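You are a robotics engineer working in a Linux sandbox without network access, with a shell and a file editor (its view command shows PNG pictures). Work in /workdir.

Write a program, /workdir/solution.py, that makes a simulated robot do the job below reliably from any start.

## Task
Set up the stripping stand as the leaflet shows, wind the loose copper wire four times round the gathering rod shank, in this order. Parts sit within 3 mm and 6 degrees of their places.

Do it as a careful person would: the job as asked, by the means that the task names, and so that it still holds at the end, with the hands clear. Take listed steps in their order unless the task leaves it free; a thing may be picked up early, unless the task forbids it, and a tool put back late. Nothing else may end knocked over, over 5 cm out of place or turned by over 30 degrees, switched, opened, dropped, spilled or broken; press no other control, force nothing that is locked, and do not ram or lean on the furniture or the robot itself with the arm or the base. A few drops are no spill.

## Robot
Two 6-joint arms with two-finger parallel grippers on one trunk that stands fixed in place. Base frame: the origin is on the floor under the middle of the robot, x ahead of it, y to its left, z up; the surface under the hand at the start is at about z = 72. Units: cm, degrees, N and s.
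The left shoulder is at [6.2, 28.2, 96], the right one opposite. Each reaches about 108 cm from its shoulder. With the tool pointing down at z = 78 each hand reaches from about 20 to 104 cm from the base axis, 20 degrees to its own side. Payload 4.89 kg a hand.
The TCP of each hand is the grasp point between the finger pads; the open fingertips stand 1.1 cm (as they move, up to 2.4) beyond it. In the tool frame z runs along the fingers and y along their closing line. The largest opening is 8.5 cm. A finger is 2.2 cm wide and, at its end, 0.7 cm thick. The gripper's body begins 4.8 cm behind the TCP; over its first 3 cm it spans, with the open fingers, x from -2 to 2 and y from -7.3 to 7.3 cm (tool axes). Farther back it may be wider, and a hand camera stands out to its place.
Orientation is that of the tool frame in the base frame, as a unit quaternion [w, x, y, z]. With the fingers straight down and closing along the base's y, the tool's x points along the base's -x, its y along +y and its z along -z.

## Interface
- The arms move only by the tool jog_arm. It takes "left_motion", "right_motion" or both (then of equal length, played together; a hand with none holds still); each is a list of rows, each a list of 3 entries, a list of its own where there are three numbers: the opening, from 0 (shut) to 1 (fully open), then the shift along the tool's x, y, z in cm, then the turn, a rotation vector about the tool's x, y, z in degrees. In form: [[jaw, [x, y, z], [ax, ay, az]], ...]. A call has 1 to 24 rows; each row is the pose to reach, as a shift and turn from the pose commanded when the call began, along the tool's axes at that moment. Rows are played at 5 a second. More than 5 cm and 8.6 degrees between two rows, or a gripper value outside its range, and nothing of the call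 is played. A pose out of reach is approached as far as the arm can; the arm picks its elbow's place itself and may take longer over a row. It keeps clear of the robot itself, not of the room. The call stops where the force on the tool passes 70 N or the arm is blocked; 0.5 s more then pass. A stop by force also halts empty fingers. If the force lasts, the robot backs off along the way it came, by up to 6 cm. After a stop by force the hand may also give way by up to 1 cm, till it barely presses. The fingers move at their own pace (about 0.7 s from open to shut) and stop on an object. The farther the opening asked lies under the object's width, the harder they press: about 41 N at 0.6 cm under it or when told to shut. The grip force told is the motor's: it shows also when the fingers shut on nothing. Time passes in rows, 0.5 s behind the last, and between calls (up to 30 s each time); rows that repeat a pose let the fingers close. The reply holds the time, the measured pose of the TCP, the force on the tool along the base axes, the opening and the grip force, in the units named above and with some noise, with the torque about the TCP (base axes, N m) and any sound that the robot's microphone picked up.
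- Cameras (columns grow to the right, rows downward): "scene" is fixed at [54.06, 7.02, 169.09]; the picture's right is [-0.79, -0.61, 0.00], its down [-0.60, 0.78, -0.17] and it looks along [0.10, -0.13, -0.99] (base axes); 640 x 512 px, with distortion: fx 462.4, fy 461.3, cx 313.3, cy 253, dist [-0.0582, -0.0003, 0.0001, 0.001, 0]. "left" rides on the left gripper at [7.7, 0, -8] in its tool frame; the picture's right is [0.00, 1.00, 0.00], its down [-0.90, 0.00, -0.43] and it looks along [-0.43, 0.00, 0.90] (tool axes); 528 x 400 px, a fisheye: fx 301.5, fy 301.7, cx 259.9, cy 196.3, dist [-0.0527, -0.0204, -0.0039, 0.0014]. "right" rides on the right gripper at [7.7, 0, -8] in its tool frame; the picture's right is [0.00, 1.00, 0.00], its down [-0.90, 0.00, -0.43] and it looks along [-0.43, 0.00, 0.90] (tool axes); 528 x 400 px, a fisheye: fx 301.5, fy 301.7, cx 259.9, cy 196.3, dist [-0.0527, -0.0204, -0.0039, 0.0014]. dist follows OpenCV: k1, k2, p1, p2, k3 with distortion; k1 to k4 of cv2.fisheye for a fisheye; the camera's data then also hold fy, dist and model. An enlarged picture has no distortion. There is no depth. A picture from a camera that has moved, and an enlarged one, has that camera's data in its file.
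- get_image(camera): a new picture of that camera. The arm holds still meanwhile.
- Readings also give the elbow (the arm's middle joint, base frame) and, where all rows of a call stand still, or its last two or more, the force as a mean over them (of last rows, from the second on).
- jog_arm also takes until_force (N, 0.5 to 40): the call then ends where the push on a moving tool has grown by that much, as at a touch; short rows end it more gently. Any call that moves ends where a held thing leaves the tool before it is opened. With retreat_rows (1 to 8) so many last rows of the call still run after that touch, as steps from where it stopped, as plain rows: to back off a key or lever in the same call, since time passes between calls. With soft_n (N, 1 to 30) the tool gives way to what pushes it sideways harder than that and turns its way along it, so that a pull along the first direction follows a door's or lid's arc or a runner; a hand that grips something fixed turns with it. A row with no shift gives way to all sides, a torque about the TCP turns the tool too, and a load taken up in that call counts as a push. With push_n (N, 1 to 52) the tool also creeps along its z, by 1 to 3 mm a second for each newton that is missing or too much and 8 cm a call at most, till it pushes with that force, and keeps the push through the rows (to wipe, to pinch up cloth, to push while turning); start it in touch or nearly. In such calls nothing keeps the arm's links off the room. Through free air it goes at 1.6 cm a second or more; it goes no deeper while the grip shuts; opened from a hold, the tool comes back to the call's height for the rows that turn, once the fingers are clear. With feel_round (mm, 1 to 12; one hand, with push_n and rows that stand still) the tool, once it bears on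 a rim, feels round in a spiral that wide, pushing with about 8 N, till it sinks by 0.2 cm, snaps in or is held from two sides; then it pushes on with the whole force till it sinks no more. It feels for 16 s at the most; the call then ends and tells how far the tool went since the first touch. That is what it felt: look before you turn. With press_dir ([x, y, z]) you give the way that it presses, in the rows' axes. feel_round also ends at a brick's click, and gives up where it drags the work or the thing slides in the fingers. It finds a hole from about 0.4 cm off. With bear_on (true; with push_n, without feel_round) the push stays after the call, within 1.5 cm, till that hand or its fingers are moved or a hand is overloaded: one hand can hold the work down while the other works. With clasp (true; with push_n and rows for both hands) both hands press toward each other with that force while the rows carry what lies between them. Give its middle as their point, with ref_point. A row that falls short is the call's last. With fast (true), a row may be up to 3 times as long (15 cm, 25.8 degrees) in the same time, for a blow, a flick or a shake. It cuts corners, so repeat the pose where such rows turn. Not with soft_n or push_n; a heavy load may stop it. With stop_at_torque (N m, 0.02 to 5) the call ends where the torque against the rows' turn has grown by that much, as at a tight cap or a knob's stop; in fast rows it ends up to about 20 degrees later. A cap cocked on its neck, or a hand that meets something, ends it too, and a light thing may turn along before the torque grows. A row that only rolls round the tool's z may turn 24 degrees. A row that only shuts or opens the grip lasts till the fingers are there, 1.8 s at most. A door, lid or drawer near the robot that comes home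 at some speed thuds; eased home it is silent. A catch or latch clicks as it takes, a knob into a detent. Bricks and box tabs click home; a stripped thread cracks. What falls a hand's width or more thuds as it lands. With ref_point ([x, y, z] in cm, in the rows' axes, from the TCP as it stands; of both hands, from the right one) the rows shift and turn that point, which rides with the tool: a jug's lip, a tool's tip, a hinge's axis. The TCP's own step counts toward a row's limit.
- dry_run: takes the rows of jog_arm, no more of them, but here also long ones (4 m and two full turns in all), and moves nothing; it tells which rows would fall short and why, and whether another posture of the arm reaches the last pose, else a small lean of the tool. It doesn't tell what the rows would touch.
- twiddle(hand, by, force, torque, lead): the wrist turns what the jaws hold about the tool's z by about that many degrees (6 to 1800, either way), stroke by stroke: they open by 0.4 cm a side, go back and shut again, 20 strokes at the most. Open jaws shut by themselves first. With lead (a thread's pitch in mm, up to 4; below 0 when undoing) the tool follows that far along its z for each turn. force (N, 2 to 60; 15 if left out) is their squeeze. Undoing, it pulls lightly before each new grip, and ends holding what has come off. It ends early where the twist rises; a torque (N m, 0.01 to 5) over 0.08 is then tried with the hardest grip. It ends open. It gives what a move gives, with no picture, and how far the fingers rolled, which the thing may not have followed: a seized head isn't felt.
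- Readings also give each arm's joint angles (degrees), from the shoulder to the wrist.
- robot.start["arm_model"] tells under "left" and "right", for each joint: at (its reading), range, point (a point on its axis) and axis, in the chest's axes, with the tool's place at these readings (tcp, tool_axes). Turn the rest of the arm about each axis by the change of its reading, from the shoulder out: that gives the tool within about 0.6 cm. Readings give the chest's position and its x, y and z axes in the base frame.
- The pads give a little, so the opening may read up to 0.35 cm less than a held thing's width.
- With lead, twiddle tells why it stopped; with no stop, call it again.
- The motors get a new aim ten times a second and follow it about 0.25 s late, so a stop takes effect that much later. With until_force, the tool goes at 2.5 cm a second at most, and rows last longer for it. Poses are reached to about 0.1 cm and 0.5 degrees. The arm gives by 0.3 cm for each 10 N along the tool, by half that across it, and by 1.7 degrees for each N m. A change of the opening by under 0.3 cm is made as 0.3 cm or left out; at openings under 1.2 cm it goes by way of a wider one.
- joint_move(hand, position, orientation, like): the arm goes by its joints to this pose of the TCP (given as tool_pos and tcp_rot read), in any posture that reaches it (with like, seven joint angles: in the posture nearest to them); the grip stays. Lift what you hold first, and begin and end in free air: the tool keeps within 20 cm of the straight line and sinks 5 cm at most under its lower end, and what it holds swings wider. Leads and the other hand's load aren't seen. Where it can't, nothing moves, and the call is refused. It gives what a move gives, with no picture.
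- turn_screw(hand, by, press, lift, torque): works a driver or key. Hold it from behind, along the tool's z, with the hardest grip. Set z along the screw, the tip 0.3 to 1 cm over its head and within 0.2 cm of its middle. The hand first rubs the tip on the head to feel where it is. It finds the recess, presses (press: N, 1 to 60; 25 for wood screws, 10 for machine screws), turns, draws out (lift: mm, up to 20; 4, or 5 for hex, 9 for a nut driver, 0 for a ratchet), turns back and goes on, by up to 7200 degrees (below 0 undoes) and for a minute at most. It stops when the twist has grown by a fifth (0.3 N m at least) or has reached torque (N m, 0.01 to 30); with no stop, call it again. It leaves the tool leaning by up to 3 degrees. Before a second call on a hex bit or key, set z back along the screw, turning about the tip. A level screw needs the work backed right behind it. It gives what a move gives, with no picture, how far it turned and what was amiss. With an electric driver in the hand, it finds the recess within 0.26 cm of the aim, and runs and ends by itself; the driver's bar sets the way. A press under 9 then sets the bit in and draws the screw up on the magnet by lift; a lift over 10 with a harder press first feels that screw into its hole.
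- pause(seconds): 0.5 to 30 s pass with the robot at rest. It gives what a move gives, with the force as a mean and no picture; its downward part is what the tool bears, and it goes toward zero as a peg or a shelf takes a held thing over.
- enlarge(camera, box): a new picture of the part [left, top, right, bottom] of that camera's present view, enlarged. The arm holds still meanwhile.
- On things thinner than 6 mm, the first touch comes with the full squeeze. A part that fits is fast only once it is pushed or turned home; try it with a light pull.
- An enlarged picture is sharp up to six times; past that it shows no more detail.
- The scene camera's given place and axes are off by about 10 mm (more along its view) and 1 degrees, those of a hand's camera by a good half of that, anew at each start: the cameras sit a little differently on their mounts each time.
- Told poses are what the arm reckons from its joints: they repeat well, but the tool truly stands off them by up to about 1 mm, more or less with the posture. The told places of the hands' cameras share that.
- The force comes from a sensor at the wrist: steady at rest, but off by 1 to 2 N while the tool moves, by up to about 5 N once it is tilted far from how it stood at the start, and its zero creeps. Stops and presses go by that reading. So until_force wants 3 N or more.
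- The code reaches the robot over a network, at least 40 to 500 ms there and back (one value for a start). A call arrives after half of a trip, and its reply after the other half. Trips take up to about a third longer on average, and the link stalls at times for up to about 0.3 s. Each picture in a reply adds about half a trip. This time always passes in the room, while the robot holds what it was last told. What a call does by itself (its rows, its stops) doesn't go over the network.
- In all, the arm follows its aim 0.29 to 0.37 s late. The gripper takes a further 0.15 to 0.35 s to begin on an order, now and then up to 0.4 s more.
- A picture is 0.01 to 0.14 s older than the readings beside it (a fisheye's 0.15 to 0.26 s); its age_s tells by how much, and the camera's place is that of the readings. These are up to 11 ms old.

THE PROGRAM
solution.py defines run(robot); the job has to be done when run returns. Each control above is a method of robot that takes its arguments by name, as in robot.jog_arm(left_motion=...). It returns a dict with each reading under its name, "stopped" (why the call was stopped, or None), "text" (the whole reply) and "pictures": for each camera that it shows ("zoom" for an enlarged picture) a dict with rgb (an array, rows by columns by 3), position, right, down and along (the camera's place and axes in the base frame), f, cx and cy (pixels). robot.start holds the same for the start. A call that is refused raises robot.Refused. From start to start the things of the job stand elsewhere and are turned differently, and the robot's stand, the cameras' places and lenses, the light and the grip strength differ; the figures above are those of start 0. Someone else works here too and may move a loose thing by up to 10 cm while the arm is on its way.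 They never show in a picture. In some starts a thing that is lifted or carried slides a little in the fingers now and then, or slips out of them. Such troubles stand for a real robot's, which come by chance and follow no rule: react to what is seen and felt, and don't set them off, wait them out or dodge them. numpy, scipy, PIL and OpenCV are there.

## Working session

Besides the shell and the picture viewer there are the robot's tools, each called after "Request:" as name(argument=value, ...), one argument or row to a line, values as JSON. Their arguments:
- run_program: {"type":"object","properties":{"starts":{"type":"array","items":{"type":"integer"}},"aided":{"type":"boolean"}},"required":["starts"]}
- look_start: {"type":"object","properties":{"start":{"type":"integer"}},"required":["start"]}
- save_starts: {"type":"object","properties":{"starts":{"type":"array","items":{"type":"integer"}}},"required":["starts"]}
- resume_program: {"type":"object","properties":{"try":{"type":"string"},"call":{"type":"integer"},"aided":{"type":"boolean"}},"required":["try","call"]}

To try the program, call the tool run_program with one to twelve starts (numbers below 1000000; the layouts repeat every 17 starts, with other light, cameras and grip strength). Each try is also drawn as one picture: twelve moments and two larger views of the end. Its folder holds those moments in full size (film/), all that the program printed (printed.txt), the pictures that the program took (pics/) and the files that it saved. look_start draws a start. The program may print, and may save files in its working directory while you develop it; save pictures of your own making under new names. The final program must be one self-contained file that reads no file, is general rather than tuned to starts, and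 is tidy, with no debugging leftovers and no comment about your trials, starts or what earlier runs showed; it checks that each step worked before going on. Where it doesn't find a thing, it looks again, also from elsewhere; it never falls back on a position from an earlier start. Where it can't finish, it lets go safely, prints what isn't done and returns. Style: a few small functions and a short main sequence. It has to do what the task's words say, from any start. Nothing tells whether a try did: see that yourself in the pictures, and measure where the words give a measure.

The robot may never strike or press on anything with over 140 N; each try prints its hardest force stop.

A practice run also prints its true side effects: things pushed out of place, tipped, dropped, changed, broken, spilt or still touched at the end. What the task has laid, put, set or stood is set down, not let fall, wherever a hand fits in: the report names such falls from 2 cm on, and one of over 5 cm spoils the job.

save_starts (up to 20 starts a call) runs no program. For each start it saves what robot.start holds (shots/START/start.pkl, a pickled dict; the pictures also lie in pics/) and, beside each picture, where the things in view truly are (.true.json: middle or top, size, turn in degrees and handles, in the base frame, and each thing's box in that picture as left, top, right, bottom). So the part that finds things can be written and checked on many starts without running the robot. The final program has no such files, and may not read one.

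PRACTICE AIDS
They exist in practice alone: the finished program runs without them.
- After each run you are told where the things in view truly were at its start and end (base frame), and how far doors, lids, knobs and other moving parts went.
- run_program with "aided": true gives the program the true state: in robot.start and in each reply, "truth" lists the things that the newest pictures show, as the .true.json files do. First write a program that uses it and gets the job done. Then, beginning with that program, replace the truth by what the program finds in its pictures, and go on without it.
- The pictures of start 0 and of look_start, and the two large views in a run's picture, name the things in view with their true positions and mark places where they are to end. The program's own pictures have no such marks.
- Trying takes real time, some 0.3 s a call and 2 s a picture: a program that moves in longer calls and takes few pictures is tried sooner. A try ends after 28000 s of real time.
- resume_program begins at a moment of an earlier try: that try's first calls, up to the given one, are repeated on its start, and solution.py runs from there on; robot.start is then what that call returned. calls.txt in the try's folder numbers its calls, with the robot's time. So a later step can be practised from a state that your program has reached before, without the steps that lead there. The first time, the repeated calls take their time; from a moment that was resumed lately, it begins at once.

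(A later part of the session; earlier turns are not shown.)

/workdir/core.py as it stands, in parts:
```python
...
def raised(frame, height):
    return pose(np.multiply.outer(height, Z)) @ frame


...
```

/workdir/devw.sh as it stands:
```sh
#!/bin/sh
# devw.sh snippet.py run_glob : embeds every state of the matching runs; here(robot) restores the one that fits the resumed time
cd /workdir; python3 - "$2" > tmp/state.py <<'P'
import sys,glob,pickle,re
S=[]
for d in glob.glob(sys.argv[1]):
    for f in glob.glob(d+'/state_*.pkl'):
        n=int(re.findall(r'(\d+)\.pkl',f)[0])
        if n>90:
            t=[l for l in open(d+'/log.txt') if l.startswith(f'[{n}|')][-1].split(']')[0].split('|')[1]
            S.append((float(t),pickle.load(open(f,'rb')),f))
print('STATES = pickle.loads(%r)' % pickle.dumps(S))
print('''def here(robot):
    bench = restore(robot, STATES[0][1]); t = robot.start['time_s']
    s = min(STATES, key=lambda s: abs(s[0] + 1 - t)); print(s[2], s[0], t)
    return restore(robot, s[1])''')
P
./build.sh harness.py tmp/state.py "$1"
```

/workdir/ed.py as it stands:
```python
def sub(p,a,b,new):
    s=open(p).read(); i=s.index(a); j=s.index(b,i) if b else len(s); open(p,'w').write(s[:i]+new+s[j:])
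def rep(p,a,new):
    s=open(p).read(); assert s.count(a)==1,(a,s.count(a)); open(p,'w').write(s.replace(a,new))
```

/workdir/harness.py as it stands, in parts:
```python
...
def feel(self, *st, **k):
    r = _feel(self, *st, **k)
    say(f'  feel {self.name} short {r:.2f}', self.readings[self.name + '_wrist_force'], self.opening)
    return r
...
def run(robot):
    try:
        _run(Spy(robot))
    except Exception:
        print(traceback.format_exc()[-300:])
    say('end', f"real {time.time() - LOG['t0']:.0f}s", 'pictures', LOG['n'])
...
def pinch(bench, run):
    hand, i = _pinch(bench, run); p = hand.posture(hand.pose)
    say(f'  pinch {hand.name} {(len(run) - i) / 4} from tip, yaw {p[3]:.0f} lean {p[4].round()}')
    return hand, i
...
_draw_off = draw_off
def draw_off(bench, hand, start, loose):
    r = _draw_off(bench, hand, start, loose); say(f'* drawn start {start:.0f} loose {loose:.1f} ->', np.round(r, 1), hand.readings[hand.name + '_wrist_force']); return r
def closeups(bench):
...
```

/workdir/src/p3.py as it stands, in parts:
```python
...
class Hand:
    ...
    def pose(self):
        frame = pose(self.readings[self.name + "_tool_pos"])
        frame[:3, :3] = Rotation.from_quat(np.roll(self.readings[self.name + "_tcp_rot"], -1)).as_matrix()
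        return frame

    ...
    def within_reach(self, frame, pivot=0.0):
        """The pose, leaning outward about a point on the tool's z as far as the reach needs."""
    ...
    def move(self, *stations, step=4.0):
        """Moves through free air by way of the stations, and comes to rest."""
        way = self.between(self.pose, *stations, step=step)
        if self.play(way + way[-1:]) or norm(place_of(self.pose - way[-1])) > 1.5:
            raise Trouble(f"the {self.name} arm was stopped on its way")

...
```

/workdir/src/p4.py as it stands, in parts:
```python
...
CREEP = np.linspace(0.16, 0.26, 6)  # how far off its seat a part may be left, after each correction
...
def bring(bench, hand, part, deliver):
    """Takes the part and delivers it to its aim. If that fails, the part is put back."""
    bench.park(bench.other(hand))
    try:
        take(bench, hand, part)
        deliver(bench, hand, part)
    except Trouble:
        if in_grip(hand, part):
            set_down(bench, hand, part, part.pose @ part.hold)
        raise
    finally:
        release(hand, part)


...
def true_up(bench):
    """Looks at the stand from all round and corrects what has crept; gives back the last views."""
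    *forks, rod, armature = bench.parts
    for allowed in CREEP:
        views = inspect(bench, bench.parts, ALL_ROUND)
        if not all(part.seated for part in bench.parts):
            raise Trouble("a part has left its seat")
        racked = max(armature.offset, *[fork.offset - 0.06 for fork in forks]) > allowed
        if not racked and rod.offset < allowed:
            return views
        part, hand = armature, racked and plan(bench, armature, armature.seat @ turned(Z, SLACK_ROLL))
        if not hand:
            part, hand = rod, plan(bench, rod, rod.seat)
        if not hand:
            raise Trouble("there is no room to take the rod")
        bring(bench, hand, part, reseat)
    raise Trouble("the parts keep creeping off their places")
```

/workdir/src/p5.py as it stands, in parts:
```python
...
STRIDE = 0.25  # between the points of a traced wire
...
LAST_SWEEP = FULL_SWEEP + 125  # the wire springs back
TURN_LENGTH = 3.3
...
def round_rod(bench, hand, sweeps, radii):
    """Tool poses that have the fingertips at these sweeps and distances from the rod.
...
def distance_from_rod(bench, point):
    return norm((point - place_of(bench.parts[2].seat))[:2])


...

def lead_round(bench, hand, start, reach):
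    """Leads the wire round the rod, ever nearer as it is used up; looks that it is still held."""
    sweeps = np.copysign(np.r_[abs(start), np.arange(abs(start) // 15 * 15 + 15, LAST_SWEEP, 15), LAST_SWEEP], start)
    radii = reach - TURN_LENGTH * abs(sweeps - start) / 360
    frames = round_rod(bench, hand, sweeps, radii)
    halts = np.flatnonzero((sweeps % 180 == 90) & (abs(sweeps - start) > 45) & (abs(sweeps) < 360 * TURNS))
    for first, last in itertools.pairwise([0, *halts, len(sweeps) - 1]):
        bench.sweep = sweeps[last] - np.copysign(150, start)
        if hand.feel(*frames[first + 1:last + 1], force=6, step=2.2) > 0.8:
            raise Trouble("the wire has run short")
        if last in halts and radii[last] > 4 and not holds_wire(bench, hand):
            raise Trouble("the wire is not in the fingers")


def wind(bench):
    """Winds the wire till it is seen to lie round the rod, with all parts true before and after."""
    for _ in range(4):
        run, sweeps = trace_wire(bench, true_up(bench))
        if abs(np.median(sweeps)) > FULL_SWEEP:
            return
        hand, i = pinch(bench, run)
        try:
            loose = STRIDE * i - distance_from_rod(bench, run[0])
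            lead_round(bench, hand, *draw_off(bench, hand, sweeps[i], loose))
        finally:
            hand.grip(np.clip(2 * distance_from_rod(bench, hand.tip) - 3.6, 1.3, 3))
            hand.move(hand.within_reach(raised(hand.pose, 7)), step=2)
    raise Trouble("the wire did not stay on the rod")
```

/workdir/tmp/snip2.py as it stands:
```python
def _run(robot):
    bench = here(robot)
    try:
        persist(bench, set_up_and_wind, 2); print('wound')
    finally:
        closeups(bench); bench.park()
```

Request:
resume_program(
  try="runs/037_start62",
  call=244,
  aided=true,
)

```text
start 62: the program ran to its end; ended at 857 s after 79 calls; force stops 0; side effects: none; picture: runs/038_start62/film.png
truly, at the start (base frame, cm): stand fork middle [75.4, -22.7, 77.2], turned -101.0 degrees; stand fork middle [74.5, -27.6, 77.2], turned -101.0 degrees; gathering rod middle [95.1, 20.4, 80.5], turned -88.0 degrees; scorched armature middle [74.5, 11.9, 73.8], turned 48.0 degrees; loose copper wire middle [72.4, 10.3, 73.6]; gathering rod shank top [95.1, 20.4, 80.5], turned -88.0 degrees; slotted block middle [75.0, -25.2, 73.1], turned -101.0 degrees
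truly, at the end (base frame, cm): stand fork middle [87.3, 0.8, 77.0], turned -90.0 degrees; stand fork middle [87.3, -10.9, 77.0], turned -90.0 degrees; gathering rod middle [79.0, -4.2, 80.6], turned -88.0 degrees; scorched armature middle [87.3, -4.4, 79.6], turned -90.0 degrees; loose copper wire middle [84.0, -3.5, 80.1]; gathering rod shank top [79.0, -4.2, 80.6], turned -41.0 degrees; slotted block middle [75.1, -25.3, 73.1], turned -102.0 degrees
runs/037_start62/state_98.pkl 667.0 667.9
[2|669] plan right w 2.4 pick yaw 90 lean [  1. -15.   0.] place yaw 90 lean [ 0. -3.  0.] 0.0s
[5|675]   fit1 armature [0.64] moved [ 0.07  0.05 -0.  ] [ 0.7  0.2 -0.5] err [ 0.    0.09 -0.01] true yaw -90.0 tilt 152
[7|682]   feel right short 0.05 [0.4, 1.0, 0.0] 4.43
[10|688]   feel right short 0.25 [-2.1, -0.2, -2.8] 2.33
[12|691]   feel right short 0.46 [0.2, -0.3, -1.5] 2.33
[35|746] * seen 0.03,-0.05 0.08,-0.02 0.27,-0.14 -0.12,-0.07 true 0.30,-0.14 -0.10,-0.12
[35|746] plan right w 2.4 pick yaw 90 lean [  0. -15.   0.] place yaw 90 lean [ 0. -3.  0.] 0.0s
[38|754]   fit2 armature [0.66] moved [ 0.12  0.07 -0.01] [ 0.8 -0.4  0.5] err [ 0.1   0.12 -0.01] true yaw -90.0 tilt 162
[40|760]   feel right short 0.05 [-0.1, 1.0, -0.2] 4.37
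[43|766]   feel right short 0.60 [-0.8, 0.6, -3.8] 2.33
[45|769]   feel right short 0.44 [-0.2, -0.3, -2.3] 2.33
[68|824] * seen 0.05,-0.04 0.11,0.02 0.24,-0.19 -0.01,0.07 true 0.20,-0.14 -0.00,0.08
[79|857] end real 768s pictures 22
```

```bash
cd /workdir && python3 - <<'E'
from ed import *
rep('src/p4.py','''        bring(bench, hand, part, reseat)
''','''        stretch = 0.8 * (part is armature and allowed > CREEP[0])
        bring(bench, hand, part, functools.partial(reseat, stretch=stretch))
''')
sub('src/p5.py','def draw_off(','def lead_round(','''def draw_off(bench, hand, start, loose, least, needed):
    """Leads the pinched wire to at least this sweep, and draws out what is needed, or what comes.

    loose is how far from the rod it reaches as it is. Tells the sweep and the reach after that.
    """
    sweep = np.copysign(max(abs(start), least), start)
    radii = np.linspace(distance_from_rod(bench, hand.tip), loose, 12)
    frames = round_rod(bench, hand, np.linspace(start, sweep, 12), np.maximum(radii, 4))
    hand.move(hand.within_reach(raised(hand.pose, frames[0][2, 3] - hand.pose[2, 3])), step=1.5)
    if sweep != start:
        hand.move(*frames, step=2.2)
    reach = max(needed, distance_from_rod(bench, hand.tip))
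    hand.feel(*round_rod(bench, hand, [sweep], [reach]), force=4, step=0.5)
    return sweep, distance_from_rod(bench, hand.tip)


''')
sub('src/p5.py','        hand, i = pinch(bench, run)\n','        finally:','''        hand, i = pinch(bench, run)
        loose = STRIDE * i - distance_from_rod(bench, run[0])
        needed = 4 + TURN_LENGTH * (LAST_SWEEP - max(abs(sweeps[i]), 200)) / 360
        try:
            if STRIDE * (len(run) - i) > 2.6:  # a long tip would hook the fingers; it is laid free first
                draw_off(bench, hand, sweeps[i], max(loose, 7), 110, 9)
            else:
                lead_round(bench, hand, *draw_off(bench, hand, sweeps[i], loose, 200, needed))
''')
rep('harness.py','''def draw_off(bench, hand, start, loose):
    r = _draw_off(bench, hand, start, loose);''','''def draw_off(bench, hand, start, loose, *a):
    r = _draw_off(bench, hand, start, loose, *a);''')
E
mkdir -p tmp/sel && rm -rf tmp/sel/* && for p in 033_start57:143 037_start62:98; do d=${p%:*}; mkdir tmp/sel/$d; cp runs/$d/log.txt runs/$d/state_${p#*:}.pkl tmp/sel/$d/; done; ./devw.sh tmp/snip2.py 'tmp/sel/*'
```

```text
1147 main.py
```

Request:
resume_program(
  try="runs/033_start57",
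  call=143,
  aided=true,
)

```text
start 57: the program ran to its end; ended at 922 s after 176 calls; force stops 0; side effects: none; picture: runs/039_start57/film.png
truly, at the start (base frame, cm): stand fork middle [59.1, -19.2, 77.2], turned -58.0 degrees; stand fork middle [61.7, -23.4, 77.2], turned -58.0 degrees; gathering rod middle [83.2, 17.9, 80.5], turned -80.0 degrees; scorched armature middle [67.5, 17.2, 73.8], turned 21.0 degrees; loose copper wire middle [67.5, 17.5, 73.9]; gathering rod shank top [83.2, 17.9, 80.5], turned -76.0 degrees; slotted block middle [60.4, -21.3, 73.1], turned -58.0 degrees; rod block middle [83.2, 17.9, 73.4], turned -80.0 degrees
truly, at the end (base frame, cm): stand fork middle [77.3, 5.8, 77.0], turned -90.0 degrees; stand fork middle [77.3, -5.9, 77.0], turned -90.0 degrees; gathering rod middle [68.7, 1.0, 80.6], turned -107.0 degrees; scorched armature middle [77.2, 0.4, 79.6], turned -90.0 degrees; loose copper wire middle [74.5, 1.1, 81.4]; gathering rod shank top [68.7, 1.0, 80.6], turned 158.0 degrees; slotted block middle [60.4, -21.3, 73.1], turned -58.0 degrees
tmp/sel/033_start57/state_143.pkl 378.0 379.5
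[22|430] * seen 0.05,-0.10 0.12,-0.06 0.02,0.01 0.07,0.06 true -0.03,0.01 0.07,-0.02
[22|430] * trace1 len 17.0 sweep -29..34 tip [ 9.2  6.2 -0.7]
[29|461] * drawn start 50 loose 7.0 -> [110.   9.] [1.3, -0.8, -0.2]
[51|515] * seen 0.06,-0.08 0.10,-0.05 0.03,0.04 -0.03,0.05 true -0.03,0.01 -0.03,-0.02
[51|515] * trace2 len 22.75 sweep -24..22 tip [4.8 1.9 6. ]
[58|547] * drawn start 29 loose 15.8 -> [200.   17.1] [1.5, 0.9, -0.6]
[102|729] * seen 0.05,0.12 0.10,-0.11 -0.03,-0.35 0.02,-0.28 true -0.13,-0.39 0.07,-0.32
[134|808] * seen 0.03,-0.01 0.09,0.03 -0.30,0.02 0.00,-0.07 true -0.33,0.01 -0.03,-0.12
[165|881] * seen 0.02,-0.05 0.06,0.01 -0.04,0.04 -0.12,-0.09 true -0.13,0.01 -0.13,-0.12
[165|881] * trace12 len 3.75 sweep 1582..1579 tip [-3.3  2.9  5.3]
wound
[176|922] end real 912s pictures 53
```

Request:
resume_program(
  try="runs/037_start62",
  call=244,
  aided=true,
)

```text
start 62: the program ran to its end; ended at 1539 s after 369 calls; force stops 0; side effects: none; picture: runs/040_start62/film.png
truly, at the start (base frame, cm): stand fork middle [75.4, -22.7, 77.2], turned -101.0 degrees; stand fork middle [74.5, -27.6, 77.2], turned -101.0 degrees; gathering rod middle [95.1, 20.4, 80.5], turned -88.0 degrees; scorched armature middle [74.5, 11.9, 73.8], turned 48.0 degrees; loose copper wire middle [72.4, 10.3, 73.6]; gathering rod shank top [95.1, 20.4, 80.5], turned -88.0 degrees; slotted block middle [75.0, -25.2, 73.1], turned -101.0 degrees
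truly, at the end (base frame, cm): stand fork middle [87.3, 0.8, 77.0], turned -90.0 degrees; stand fork middle [87.3, -10.9, 77.0], turned -90.0 degrees; gathering rod middle [78.9, -4.1, 80.6], turned -85.0 degrees; scorched armature middle [87.2, -4.7, 79.6], turned -91.0 degrees; loose copper wire middle [83.8, -3.7, 79.9]; gathering rod shank top [78.9, -4.1, 80.6], turned -20.0 degrees; slotted block middle [75.1, -25.3, 73.1], turned -102.0 degrees
tmp/sel/037_start62/state_98.pkl 667.0 667.9
[23|720] * seen 0.06,0.12 0.16,-0.05 0.29,-0.25 -0.17,-0.20 true 0.30,-0.24 -0.10,-0.22
[56|796] * seen 0.09,-0.02 0.16,-0.04 0.27,-0.19 -0.13,-0.12 true 0.30,-0.14 -0.10,-0.12
[88|870] * seen 0.13,0.09 0.12,-0.05 0.35,-0.01 -0.15,-0.18 true 0.30,0.06 -0.10,-0.22
[121|948] * seen -0.01,-0.05 0.08,-0.00 0.26,-0.21 -0.15,-0.06 true 0.20,-0.24 -0.10,-0.12
[153|1022] * seen 0.09,-0.04 0.08,-0.08 0.27,-0.14 -0.15,-0.23 true 0.30,-0.14 -0.10,-0.22
[186|1102] * seen 0.04,-0.05 0.08,0.00 0.23,-0.21 -0.07,-0.12 true 0.20,-0.24 -0.00,-0.12
Trouble: the parts keep creeping off their places.
[228|1195] * seen 0.02,-0.00 0.09,-0.02 0.27,-0.14 -0.19,-0.17 true 0.30,-0.14 -0.10,-0.22
[261|1273] * seen 0.08,-0.05 0.19,0.03 0.25,-0.21 -0.05,-0.02 true 0.30,-0.14 -0.00,-0.02
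[293|1347] * seen 0.09,-0.04 0.15,-0.06 0.28,-0.17 -0.18,-0.22 true 0.30,-0.14 -0.10,-0.22
[326|1426] * seen 0.04,-0.05 0.06,-0.03 0.23,-0.23 -0.10,-0.09 true 0.20,-0.24 -0.10,-0.12
[358|1500] * seen 0.05,-0.04 0.00,-0.03 0.09,-0.06 -0.17,-0.16 true 0.10,-0.04 -0.10,-0.22
[358|1500] * trace11 len 2.0 sweep 1546..1569 tip [-1.4  1.7  5.2]
wound
[369|1538] end real 712s pictures 106
```

```bash
cd /workdir && ls && cat build.sh && wc -l src/*.py && cat src/p1.py src/p2.py
```

```text
build.sh
cal0.py
core.py
dev.sh
dev_survey.py
devlib.py
devw.sh
ed.py
exp.py
expc.py
harness.py
lib0.py
main.py
mont.py
p2_.py
p_.py
pics
q_.py
runs
shots
solution.py
src
src_v5
src_v6
start0
t1.py
t2.py
t3.py
t4.py
t5.py
t6.py
t7.py
t8.py
t9.py
tb.py
th.py
th2.py
tmp
tp.py
tr.py
ts.py
ts2.py
tt.py
tv.py
tw.py
tw2.py
tw3.py
tx.py
#!/bin/sh
# build.sh [extra files...]: main.py from the parts, solution.py with the harness
cd /workdir; cat src/p[1-9].py > main.py; cp main.py core.py; cat main.py "$@" > solution.py; python3 -c "import ast;ast.parse(open('solution.py').read())"; wc -l main.py
  159 src/p1.py
  174 src/p2.py
  171 src/p3.py
  398 src/p4.py
  210 src/p5.py
   35 src/p9.py
 1147 total
"""Sets up the stripping stand and winds the armature's loose wire round the gathering rod.

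Lengths are in cm and angles in degrees. A pose is a 4x4 matrix, in the base frame unless
said otherwise. A thing's own frame lies in its middle, with z along its upright or its axle.
"""
import contextlib
import functools
import itertools

import cv2
import numpy as np
from numpy.linalg import inv, norm
from scipy.optimize import least_squares
from scipy.sparse.csgraph import dijkstra
from scipy.spatial.transform import Rotation

TABLE = 72.0
X, Y, Z = np.eye(3)
RANDOM = np.random.default_rng(0)


class Trouble(Exception):
    """A step did not work out."""


# ---------------------------------------------------------------- geometry

def pose(place=(0, 0, 0), turn=(0, 0, 0)):
    """The pose, or the poses, with this place and this rotation vector."""
    place, turn = np.broadcast_arrays(np.asarray(place, float), np.asarray(turn, float))
    frame = np.zeros(place.shape[:-1] + (4, 4))
    axes = Rotation.from_rotvec(np.radians(turn).reshape(-1, 3)).as_matrix()
    frame[..., :3, :3] = axes.reshape(place.shape + (3,))
    frame[..., :3, 3], frame[..., 3, 3] = place, 1
    return frame


def turned(axis, angle):
    return pose(turn=np.multiply.outer(angle, axis))


def raised(frame, height):
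    return pose(np.multiply.outer(height, Z)) @ frame


def place_of(frame):
    return frame[..., :3, 3]


def turn_of(frame):
    return Rotation.from_matrix(frame[..., :3, :3]).as_rotvec(degrees=True)


def transform(frame, points):
    return points @ frame[..., :3, :3].swapaxes(-1, -2) + frame[..., None, :3, 3]


def unit(vectors):
    return vectors / (norm(vectors, axis=-1, keepdims=True) + 1e-9)


def heading(angle):
    return np.stack([np.cos(np.radians(angle)), np.sin(np.radians(angle)), 0 * angle], -1)


def bearing(vectors):
    return np.degrees(np.arctan2(vectors[..., 1], vectors[..., 0]))


def wrapped(angle):
    return (angle + 180) % 360 - 180


def grid(*ticks):
    return np.stack(np.meshgrid(*ticks, indexing="ij"), -1).reshape(-1, len(ticks))


def filled(frame, half, step=1.0):
    """Points that fill a box."""
    return transform(frame, grid(*[np.linspace(-h, h, int(2 * h / step) + 2) for h in half]))


def gaps(points, boxes):
    """How far each point is from the nearest of the boxes, each a pose and half sizes."""
    nearest = np.full(points.shape[:-1], 99.0)
    for frame, half in boxes:
        beyond = np.abs(transform(inv(frame), points)) - half
        nearest = np.minimum(nearest, norm(np.maximum(beyond, 0), axis=-1) + np.minimum(beyond.max(-1), 0))
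    return nearest


def clearance(points, boxes):
    return gaps(points, boxes).min()


# ---------------------------------------------------------------- the things

WHOLE = (-99, 99)  # a span of z that takes in all of a thing


class Kind:
    """A sort of thing: its size, samples of its outline, and how it shows in a picture.

    Each of its tints weighs the step in log colour across the outline, any_tint the step's size.
    rests lists the heights, tilts and rolls at which it may stand or lie, the usual one first.
    marks are pairs of points that differ by a tint. A round thing has a profile of (z, radius),
    and may have bands of (z, radius, tint) where its colour changes along the axle.
    standing is the span of z that shows while its foot is in a socket. grip is the z at which
    it is taken, and slack how much wider than the thing the fingers open for that.
    """

    def __init__(self, name, half, tints, rests, marks=(), profile=None, bands=(),
                 any_tint=0.0, grip=0.0, slack=1.1):
        self.name, self.half, self.rests, self.any_tint = name, np.array(half), rests, any_tint
        self.tints, self.marks, self.grip, self.slack = np.array(tints).T, np.array(marks), grip, slack
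        self.bands = np.array([np.hstack(band) for band in bands])
        self.standing = (2.1 - half[2], 99) if name in ("fork", "rod") else WHOLE
        core = self.half if profile is None else [profile[0][1]] * 2 + [half[2]]
        edges = []
        for axis, size in zip((X, Y, Z), core):
            if axis[2] and profile is not None:
                edges += [[*axis, *axis * z, 0, 0, 0, radius] for z, radius in profile]
            else:
                spread = np.linspace(-0.75, 0.75, int(np.clip(1.7 * size, 2, 7))) * size
                edges += [[*axis, *axis * at, *core, 0] for at in spread]
        edges = np.concatenate([edges, np.multiply(edges, [-1] * 3 + [1] * 7)])
        self.axis, self.base, self.core, self.radius = np.split(edges, [3, 6, 9], axis=1)


BRIGHT, RED, GREEN, YELLOW = np.array([(0.5, 0.5, 0.5), (2.5, 0, -2.5), (-3.5, 3.5, 0), (1, 3, -4)])
BOARD = Kind("board", (8, 11, 1.4), [RED], [(1.4, 0, 0)],
             marks=[[(x, y + 2, 1.4), (x, y, 1.4), BRIGHT]
                    for x, y in ((3.5, 5.85), (3.5, -5.85), (-5, 1))])
FORK_BLOCK = Kind("fork block", (5, 3, 1.1), [YELLOW], [(1.1, 0, 0)])
ROD_BLOCK = Kind("rod block", (3.5, 3.5, 1.4), [YELLOW], [(1.4, 0, 0)])
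FORK = Kind("fork", (1.3, 0.4, 4.2), [GREEN],
            [(5.2, 0, 0), (4.2, 0, 0), (0.4, 90, 90), (3.2, 90, 90), (1.3, 90, 0), (4.1, 90, 0),
             (2.0, 70, 90), (2.0, 110, 90)],
            marks=[[(x, 0, z), (0, 0, z), GREEN] for x in (-1, 1) for z in (3.0, 3.7)], grip=1.5)
ROD = Kind("rod", (0.5, 0.5, 7.75), [(-2, -0.5, 0.5), -RED],
           [(8.55, 0, 0), (0.5, 90, 0), (3.3, 90, 0), (2.2, 77, 0), (5.5, 68, 0)],
           profile=[(z, 0.5) for z in np.linspace(-7.2, 7.2, 13)], grip=4.2)
ARMATURE = Kind("armature", (1.8, 1.8, 7.75), [(-0.1, -0.3, -0.3)],
                [(1.8, 90, 0), (4.6, 90, 0), (7.6, 90, 0), (3.4, 75, 0), (3.4, 105, 0),
                 (6.3, 66, 0), (6.3, 114, 0), (8.5, 45, 0), (8.5, 135, 0)],
                profile=[(-7.4, 0.35), (-6.9, 0.35), (-6.2, 0.4), (-5.4, 0.55), (-4.6, 0.72),
                         (-3.8, 1.25), (-3.3, 1.55), (-2.6, 1.75), (-1.5, 1.65), (0.3, 1.65),
                         (1.8, 1.75), (2.7, 1.6), (3.2, 1.4), (4.2, 1.15), (5.0, 1.1), (5.7, 1.15),
                         (6.4, 0.53), (6.8, 0.53), (7.4, 0.33)],
                marks=[[-0.6 * Z, 4.7 * Z, RED], [-5.1 * Z, 5.1 * Z, BRIGHT], [-5.1 * Z, -3.7 * Z, BRIGHT]],
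                bands=[(-5.75, 0.45, YELLOW), (-4.2, 0.8, -BRIGHT), (-3.03, 1.7, -RED), (-2.11, 1.7, RED),
                       (1.21, 1.7, -RED), (2.41, 1.7, RED), (6.07, 0.55, BRIGHT), (7.04, 0.45, -YELLOW)],
                any_tint=0.8, slack=2.0)

# Places in the board's frame; its x points from the rod's hole toward the forks.
SCREWS = grid((-6.5, 6.5), (-9.5, 9.5), (1.48,))
FORK_SEATS = pose([(3.5, 5.85, 3.6), (3.5, -5.85, 3.6)])
ROD_SEAT = pose((-5, 1, 7.15))
ARMATURE_SEAT = pose((3.5, 0.55, 6.2), 90 * X) @ turned(Z, -90)


# ---------------------------------------------------------------- seeing

class View:
    """An enlarged picture, with the camera's told pose and the correction of that pose."""

    def __init__(self, picture, camera, mount):
        self.camera, self.mount = camera, mount
        self.rgb = picture["rgb"].astype(np.float32)
        self.colour = np.log(cv2.GaussianBlur(self.rgb, (0, 0), 0.8) + 6)
        self.focal, self.centre = picture["f"], np.array([picture["cx"], picture["cy"]])
        self.told = pose(picture["position"])
        self.told[:3, :3] = np.column_stack([picture[k] for k in ("right", "down", "along")])

    @property
    def frame(self):
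        return self.told @ self.mount

    def pixels(self, points, frame=None):
        local = transform(inv(self.frame if frame is None else frame), points)
        return self.focal * local[..., :2] / np.maximum(local[..., 2:], 0.1) + self.centre

    def sample(self, points, image=None):
        """The image's values where the points show, and NaN outside of the picture."""
        image = self.colour if image is None else image
        where = self.pixels(points.reshape(-1, 3)).astype(np.float32)
        rows = np.resize(where, (len(where) // 1000 + 1, 1000, 2))
        values = cv2.remap(image, rows, None, cv2.INTER_LINEAR, borderValue=[np.nan] * 4)
        return values.reshape(-1, image.shape[2])[:len(where)].reshape(points.shape[:-1] + (-1,))


def match(kind, poses, view, depth, span=WHOLE):
    """How well the outline at each pose shows in the view, up to 1; span limits the z used."""
    def step(inner, outer):
        return np.nan_to_num(view.sample(transform(poses, inner)) - view.sample(transform(poses, outer)))

    eye = transform(inv(poses), place_of(view.frame)[None])
    depth = max(depth, 1.5 * norm(eye[0]) / view.focal)
    across = np.cross(kind.axis, unit(kind.base - eye))
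    side = unit(across)
    edge = kind.base + kind.core * np.sign(side) + kind.radius * side
    steps = step(edge - min(depth, 0.7 * kind.half.min()) * side, edge + depth * side)
    contrast = np.tanh((steps @ kind.tints).max(-1) + kind.any_tint * norm(steps, axis=-1))
    if kind is ROD:  # any dark edge is like one side of it
        contrast = np.minimum(contrast, np.roll(contrast, contrast.shape[1] // 2, 1)) * 0.7 + 0.3 * contrast
    weight = norm(across, axis=-1) * (span[0] < edge[..., 2]) * (edge[..., 2] < span[1])
    score = (contrast * weight).sum(1) / weight.sum(1)
    if len(kind.marks) and span[1] > kind.half[2]:
        one, other, tint = kind.marks.swapaxes(0, 1)
        score = 0.8 * score + 0.2 * np.tanh((step(one, other) * tint).sum(-1)).mean(1)
    if len(kind.bands):
        z, radius, tint = np.split(kind.bands, [1, 2], axis=1)
        facing = z * Z + radius * unit(eye * (1, 1, 0))
        steps = step(facing + depth * Z, facing - depth * Z)
        score = 0.65 * score + 0.35 * np.tanh((steps * tint).sum(-1)).mean(1)
    return score


def refine(kind, guess, views, spread, about=None, span=WHOLE):
    """The best matching pose near a guess, and its match in each view.

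    spread gives the doubt in the guess: shifts and turns along the axes of the pose about.
    """
    about = pose(place_of(guess)) if about is None else about
    mean, scatter = np.zeros(6), np.eye(6)
    for depth in np.geomspace(0.4, 0.08, 26):
        tries = RANDOM.multivariate_normal(mean, scatter, 600 if depth > 0.3 else 160)
        poses = about @ pose(*np.split(tries * spread, 2, axis=1)) @ inv(about) @ guess
        scores = np.array([match(kind, poses, view, depth, span) for view in views])
        best = np.argsort(0.004 * (tries ** 2).sum(1) - scores.mean(0))[:24]
        offsets = tries[best] - mean
        mean, scatter = tries[best].mean(0), 0.25 * scatter + 0.75 * offsets.T @ offsets / len(best)
    found = about @ pose(*np.split(mean * spread, 2)) @ inv(about) @ guess
    return found, np.array([match(kind, found[None], view, 0.15, span)[0] for view in views])


def candidates(kind, views, rest, spots, taken):
    """The best two poses, with their matches, of a thing that rests in this way on the spots."""
    height, tilt, roll = rest
    spots = spots + (TABLE + height) * Z
    cues = [(view.sample(spots) - np.median(view.colour[::8, ::8], (0, 1))) @ kind.tints[:, 0] for view in views]
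    cue = np.nansum(np.tanh(cues), 0) / np.maximum(np.isfinite(cues).sum(0), 2) - 3 * (gaps(spots, taken) < 0)
    tries = RANDOM.choice(spots[cue >= min(0.5 * cue.max(), cue.max())], 4000)
    tries = np.c_[tries, RANDOM.uniform(0, 360, len(tries))]
    for count in (100, 30, 2):
        poses = pose(tries[:, :3], tries[:, 3:] * Z) @ turned(Y, tilt) @ turned(Z, roll)
        scores = np.mean([match(kind, poses, view, 0.3 * kind.half.min() + 0.3) for view in views], 0)
        best = np.argsort(-scores)[:count]
        tries = np.repeat(tries[best], 15, 0) + RANDOM.normal(0, (0.6, 0.6, 0, 6), (15 * count, 4))
    return [(scores[i], poses[i]) for i in best]


def search(kind, views, middle=(74, 0), radius=56, hints=(), taken=()):
    """The best matching pose of a thing in an area, outside of the taken boxes, and its match."""
    def fit(guess):
        upright = abs(guess[2, 2])
        tilt, span = (0.2, kind.standing) if upright > 0.99 else (3 + 6 * (upright > 0.15), WHOLE)
        found, scores = refine(kind, guess, views, (0.8, 0.8, 0.07 * tilt, tilt, tilt, 7), span=span)
        return found, np.sort(scores)[-3:].mean() - (clearance(place_of(found)[None], taken) < 0)

    def worth(found):
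        frame, score = found
        return score + 0.1 * (abs(frame[2, 3] - TABLE - kind.rests[0][0]) < 0.6) + 0.04 * (abs(frame[2, 2]) < 0.07)

    spots = grid(*[at + np.arange(-radius, radius, 0.4) for at in middle[:2]], [0])
    spots = spots[(spots[:, 0] > 35) & (spots[:, 0] < 110)]
    rough = [found for rest in kind.rests for found in candidates(kind, views, rest, spots, taken)]
    guesses = [guess for _, guess in rough[:1] + sorted(rough[1:], key=lambda found: -found[0])[:4]]
    best = max(map(fit, [*guesses, *hints]), key=worth)
    if kind in (FORK, ARMATURE):
        ends = [best[0] @ pose(shift * Z, 180 * X) for shift in (0, -1.5)]
        best = max(best, *map(fit, ends), key=worth)
    return best


def find_screws(view, board, doubt):
    """The board's screws that show within doubt of their places, as (number, pixel) pairs."""
    ticks = np.arange(-doubt - 0.9, doubt + 0.9, 0.04)
    radius = norm(grid(*[np.arange(-22, 23) * 0.04] * 2), axis=1).reshape(45, 45)
    head, ring = radius < 0.35, (radius > 0.6) & (radius < 0.88)
    found = []
    for number, screw in enumerate(SCREWS):
        points = transform(board, screw + grid(ticks, ticks, [0])).reshape(len(ticks), -1, 3)
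        colour = view.sample(points)
        brown = np.nan_to_num(colour[..., 0] - colour[..., 2])
        response = cv2.matchTemplate(brown, np.float32(ring / ring.sum() - head / head.sum()),
                                     cv2.TM_CCORR)
        row, column = np.unravel_index(response.argmax(), response.shape)
        patch, depth = np.s_[row:row + 45, column:column + 45], response.max()
        if depth > 0.2 and brown[patch][ring].std() < 0.15 * depth:
            weight = np.clip((brown[patch][ring].mean() - brown[patch]) / depth - 0.25, 0, 0.4)
            weight *= radius < 0.6
            middle = np.tensordot(weight, points[patch], 2) / weight.sum()
            found.append((number, view.pixels(middle[None])[0]))
    return found


def screw_errors(view, found, board, mount):
    seen = view.pixels(transform(board, SCREWS), view.told @ mount)
    return [error / 0.4 for number, pixel in found for error in seen[number] - pixel]


def calibrate(views, board):
    """The board's pose and both hand cameras' mounts, from the screws in these views."""
    def unpack(x):
        mounts = {"left": pose(x[3:6], x[6:9]), "right": pose(x[9:12], x[12:15])}
        return board @ pose((x[0], x[1], 0), x[2] * Z), mounts

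    def errors(x):
        moved, mounts = unpack(x)
        misses = [screw_errors(view, found, moved, mounts[view.camera]) for view, found in sights]
        return np.concatenate(misses + [x[:3] / 2, x[3:] / 0.6])

    for doubt in (1.2, 0.3):
        sights = [(view, find_screws(view, board, doubt)) for view in views]
        fit = least_squares(errors, np.zeros(15), loss="soft_l1", f_scale=2)
        board, mounts = unpack(fit.x)
        for view in views:
            view.mount = mounts[view.camera]
    if sum(len(found) for _, found in sights) < 2.5 * len(views) or np.median(abs(fit.fun)) > 2:
        raise Trouble("the board's screws were not seen well")
    return board, mounts


def register(view, board):
    """Corrects the view's pose a little, so that the screws in it show at their places."""
    def errors(x):
        return np.r_[screw_errors(view, found, board, view.mount @ pose(x[:3], x[3:])), x / 0.1]

    found = find_screws(view, board, 0.3)
    x = least_squares(errors, np.zeros(6), loss="soft_l1", f_scale=2).x
    view.mount = view.mount @ pose(x[:3], x[3:])
    return view
```

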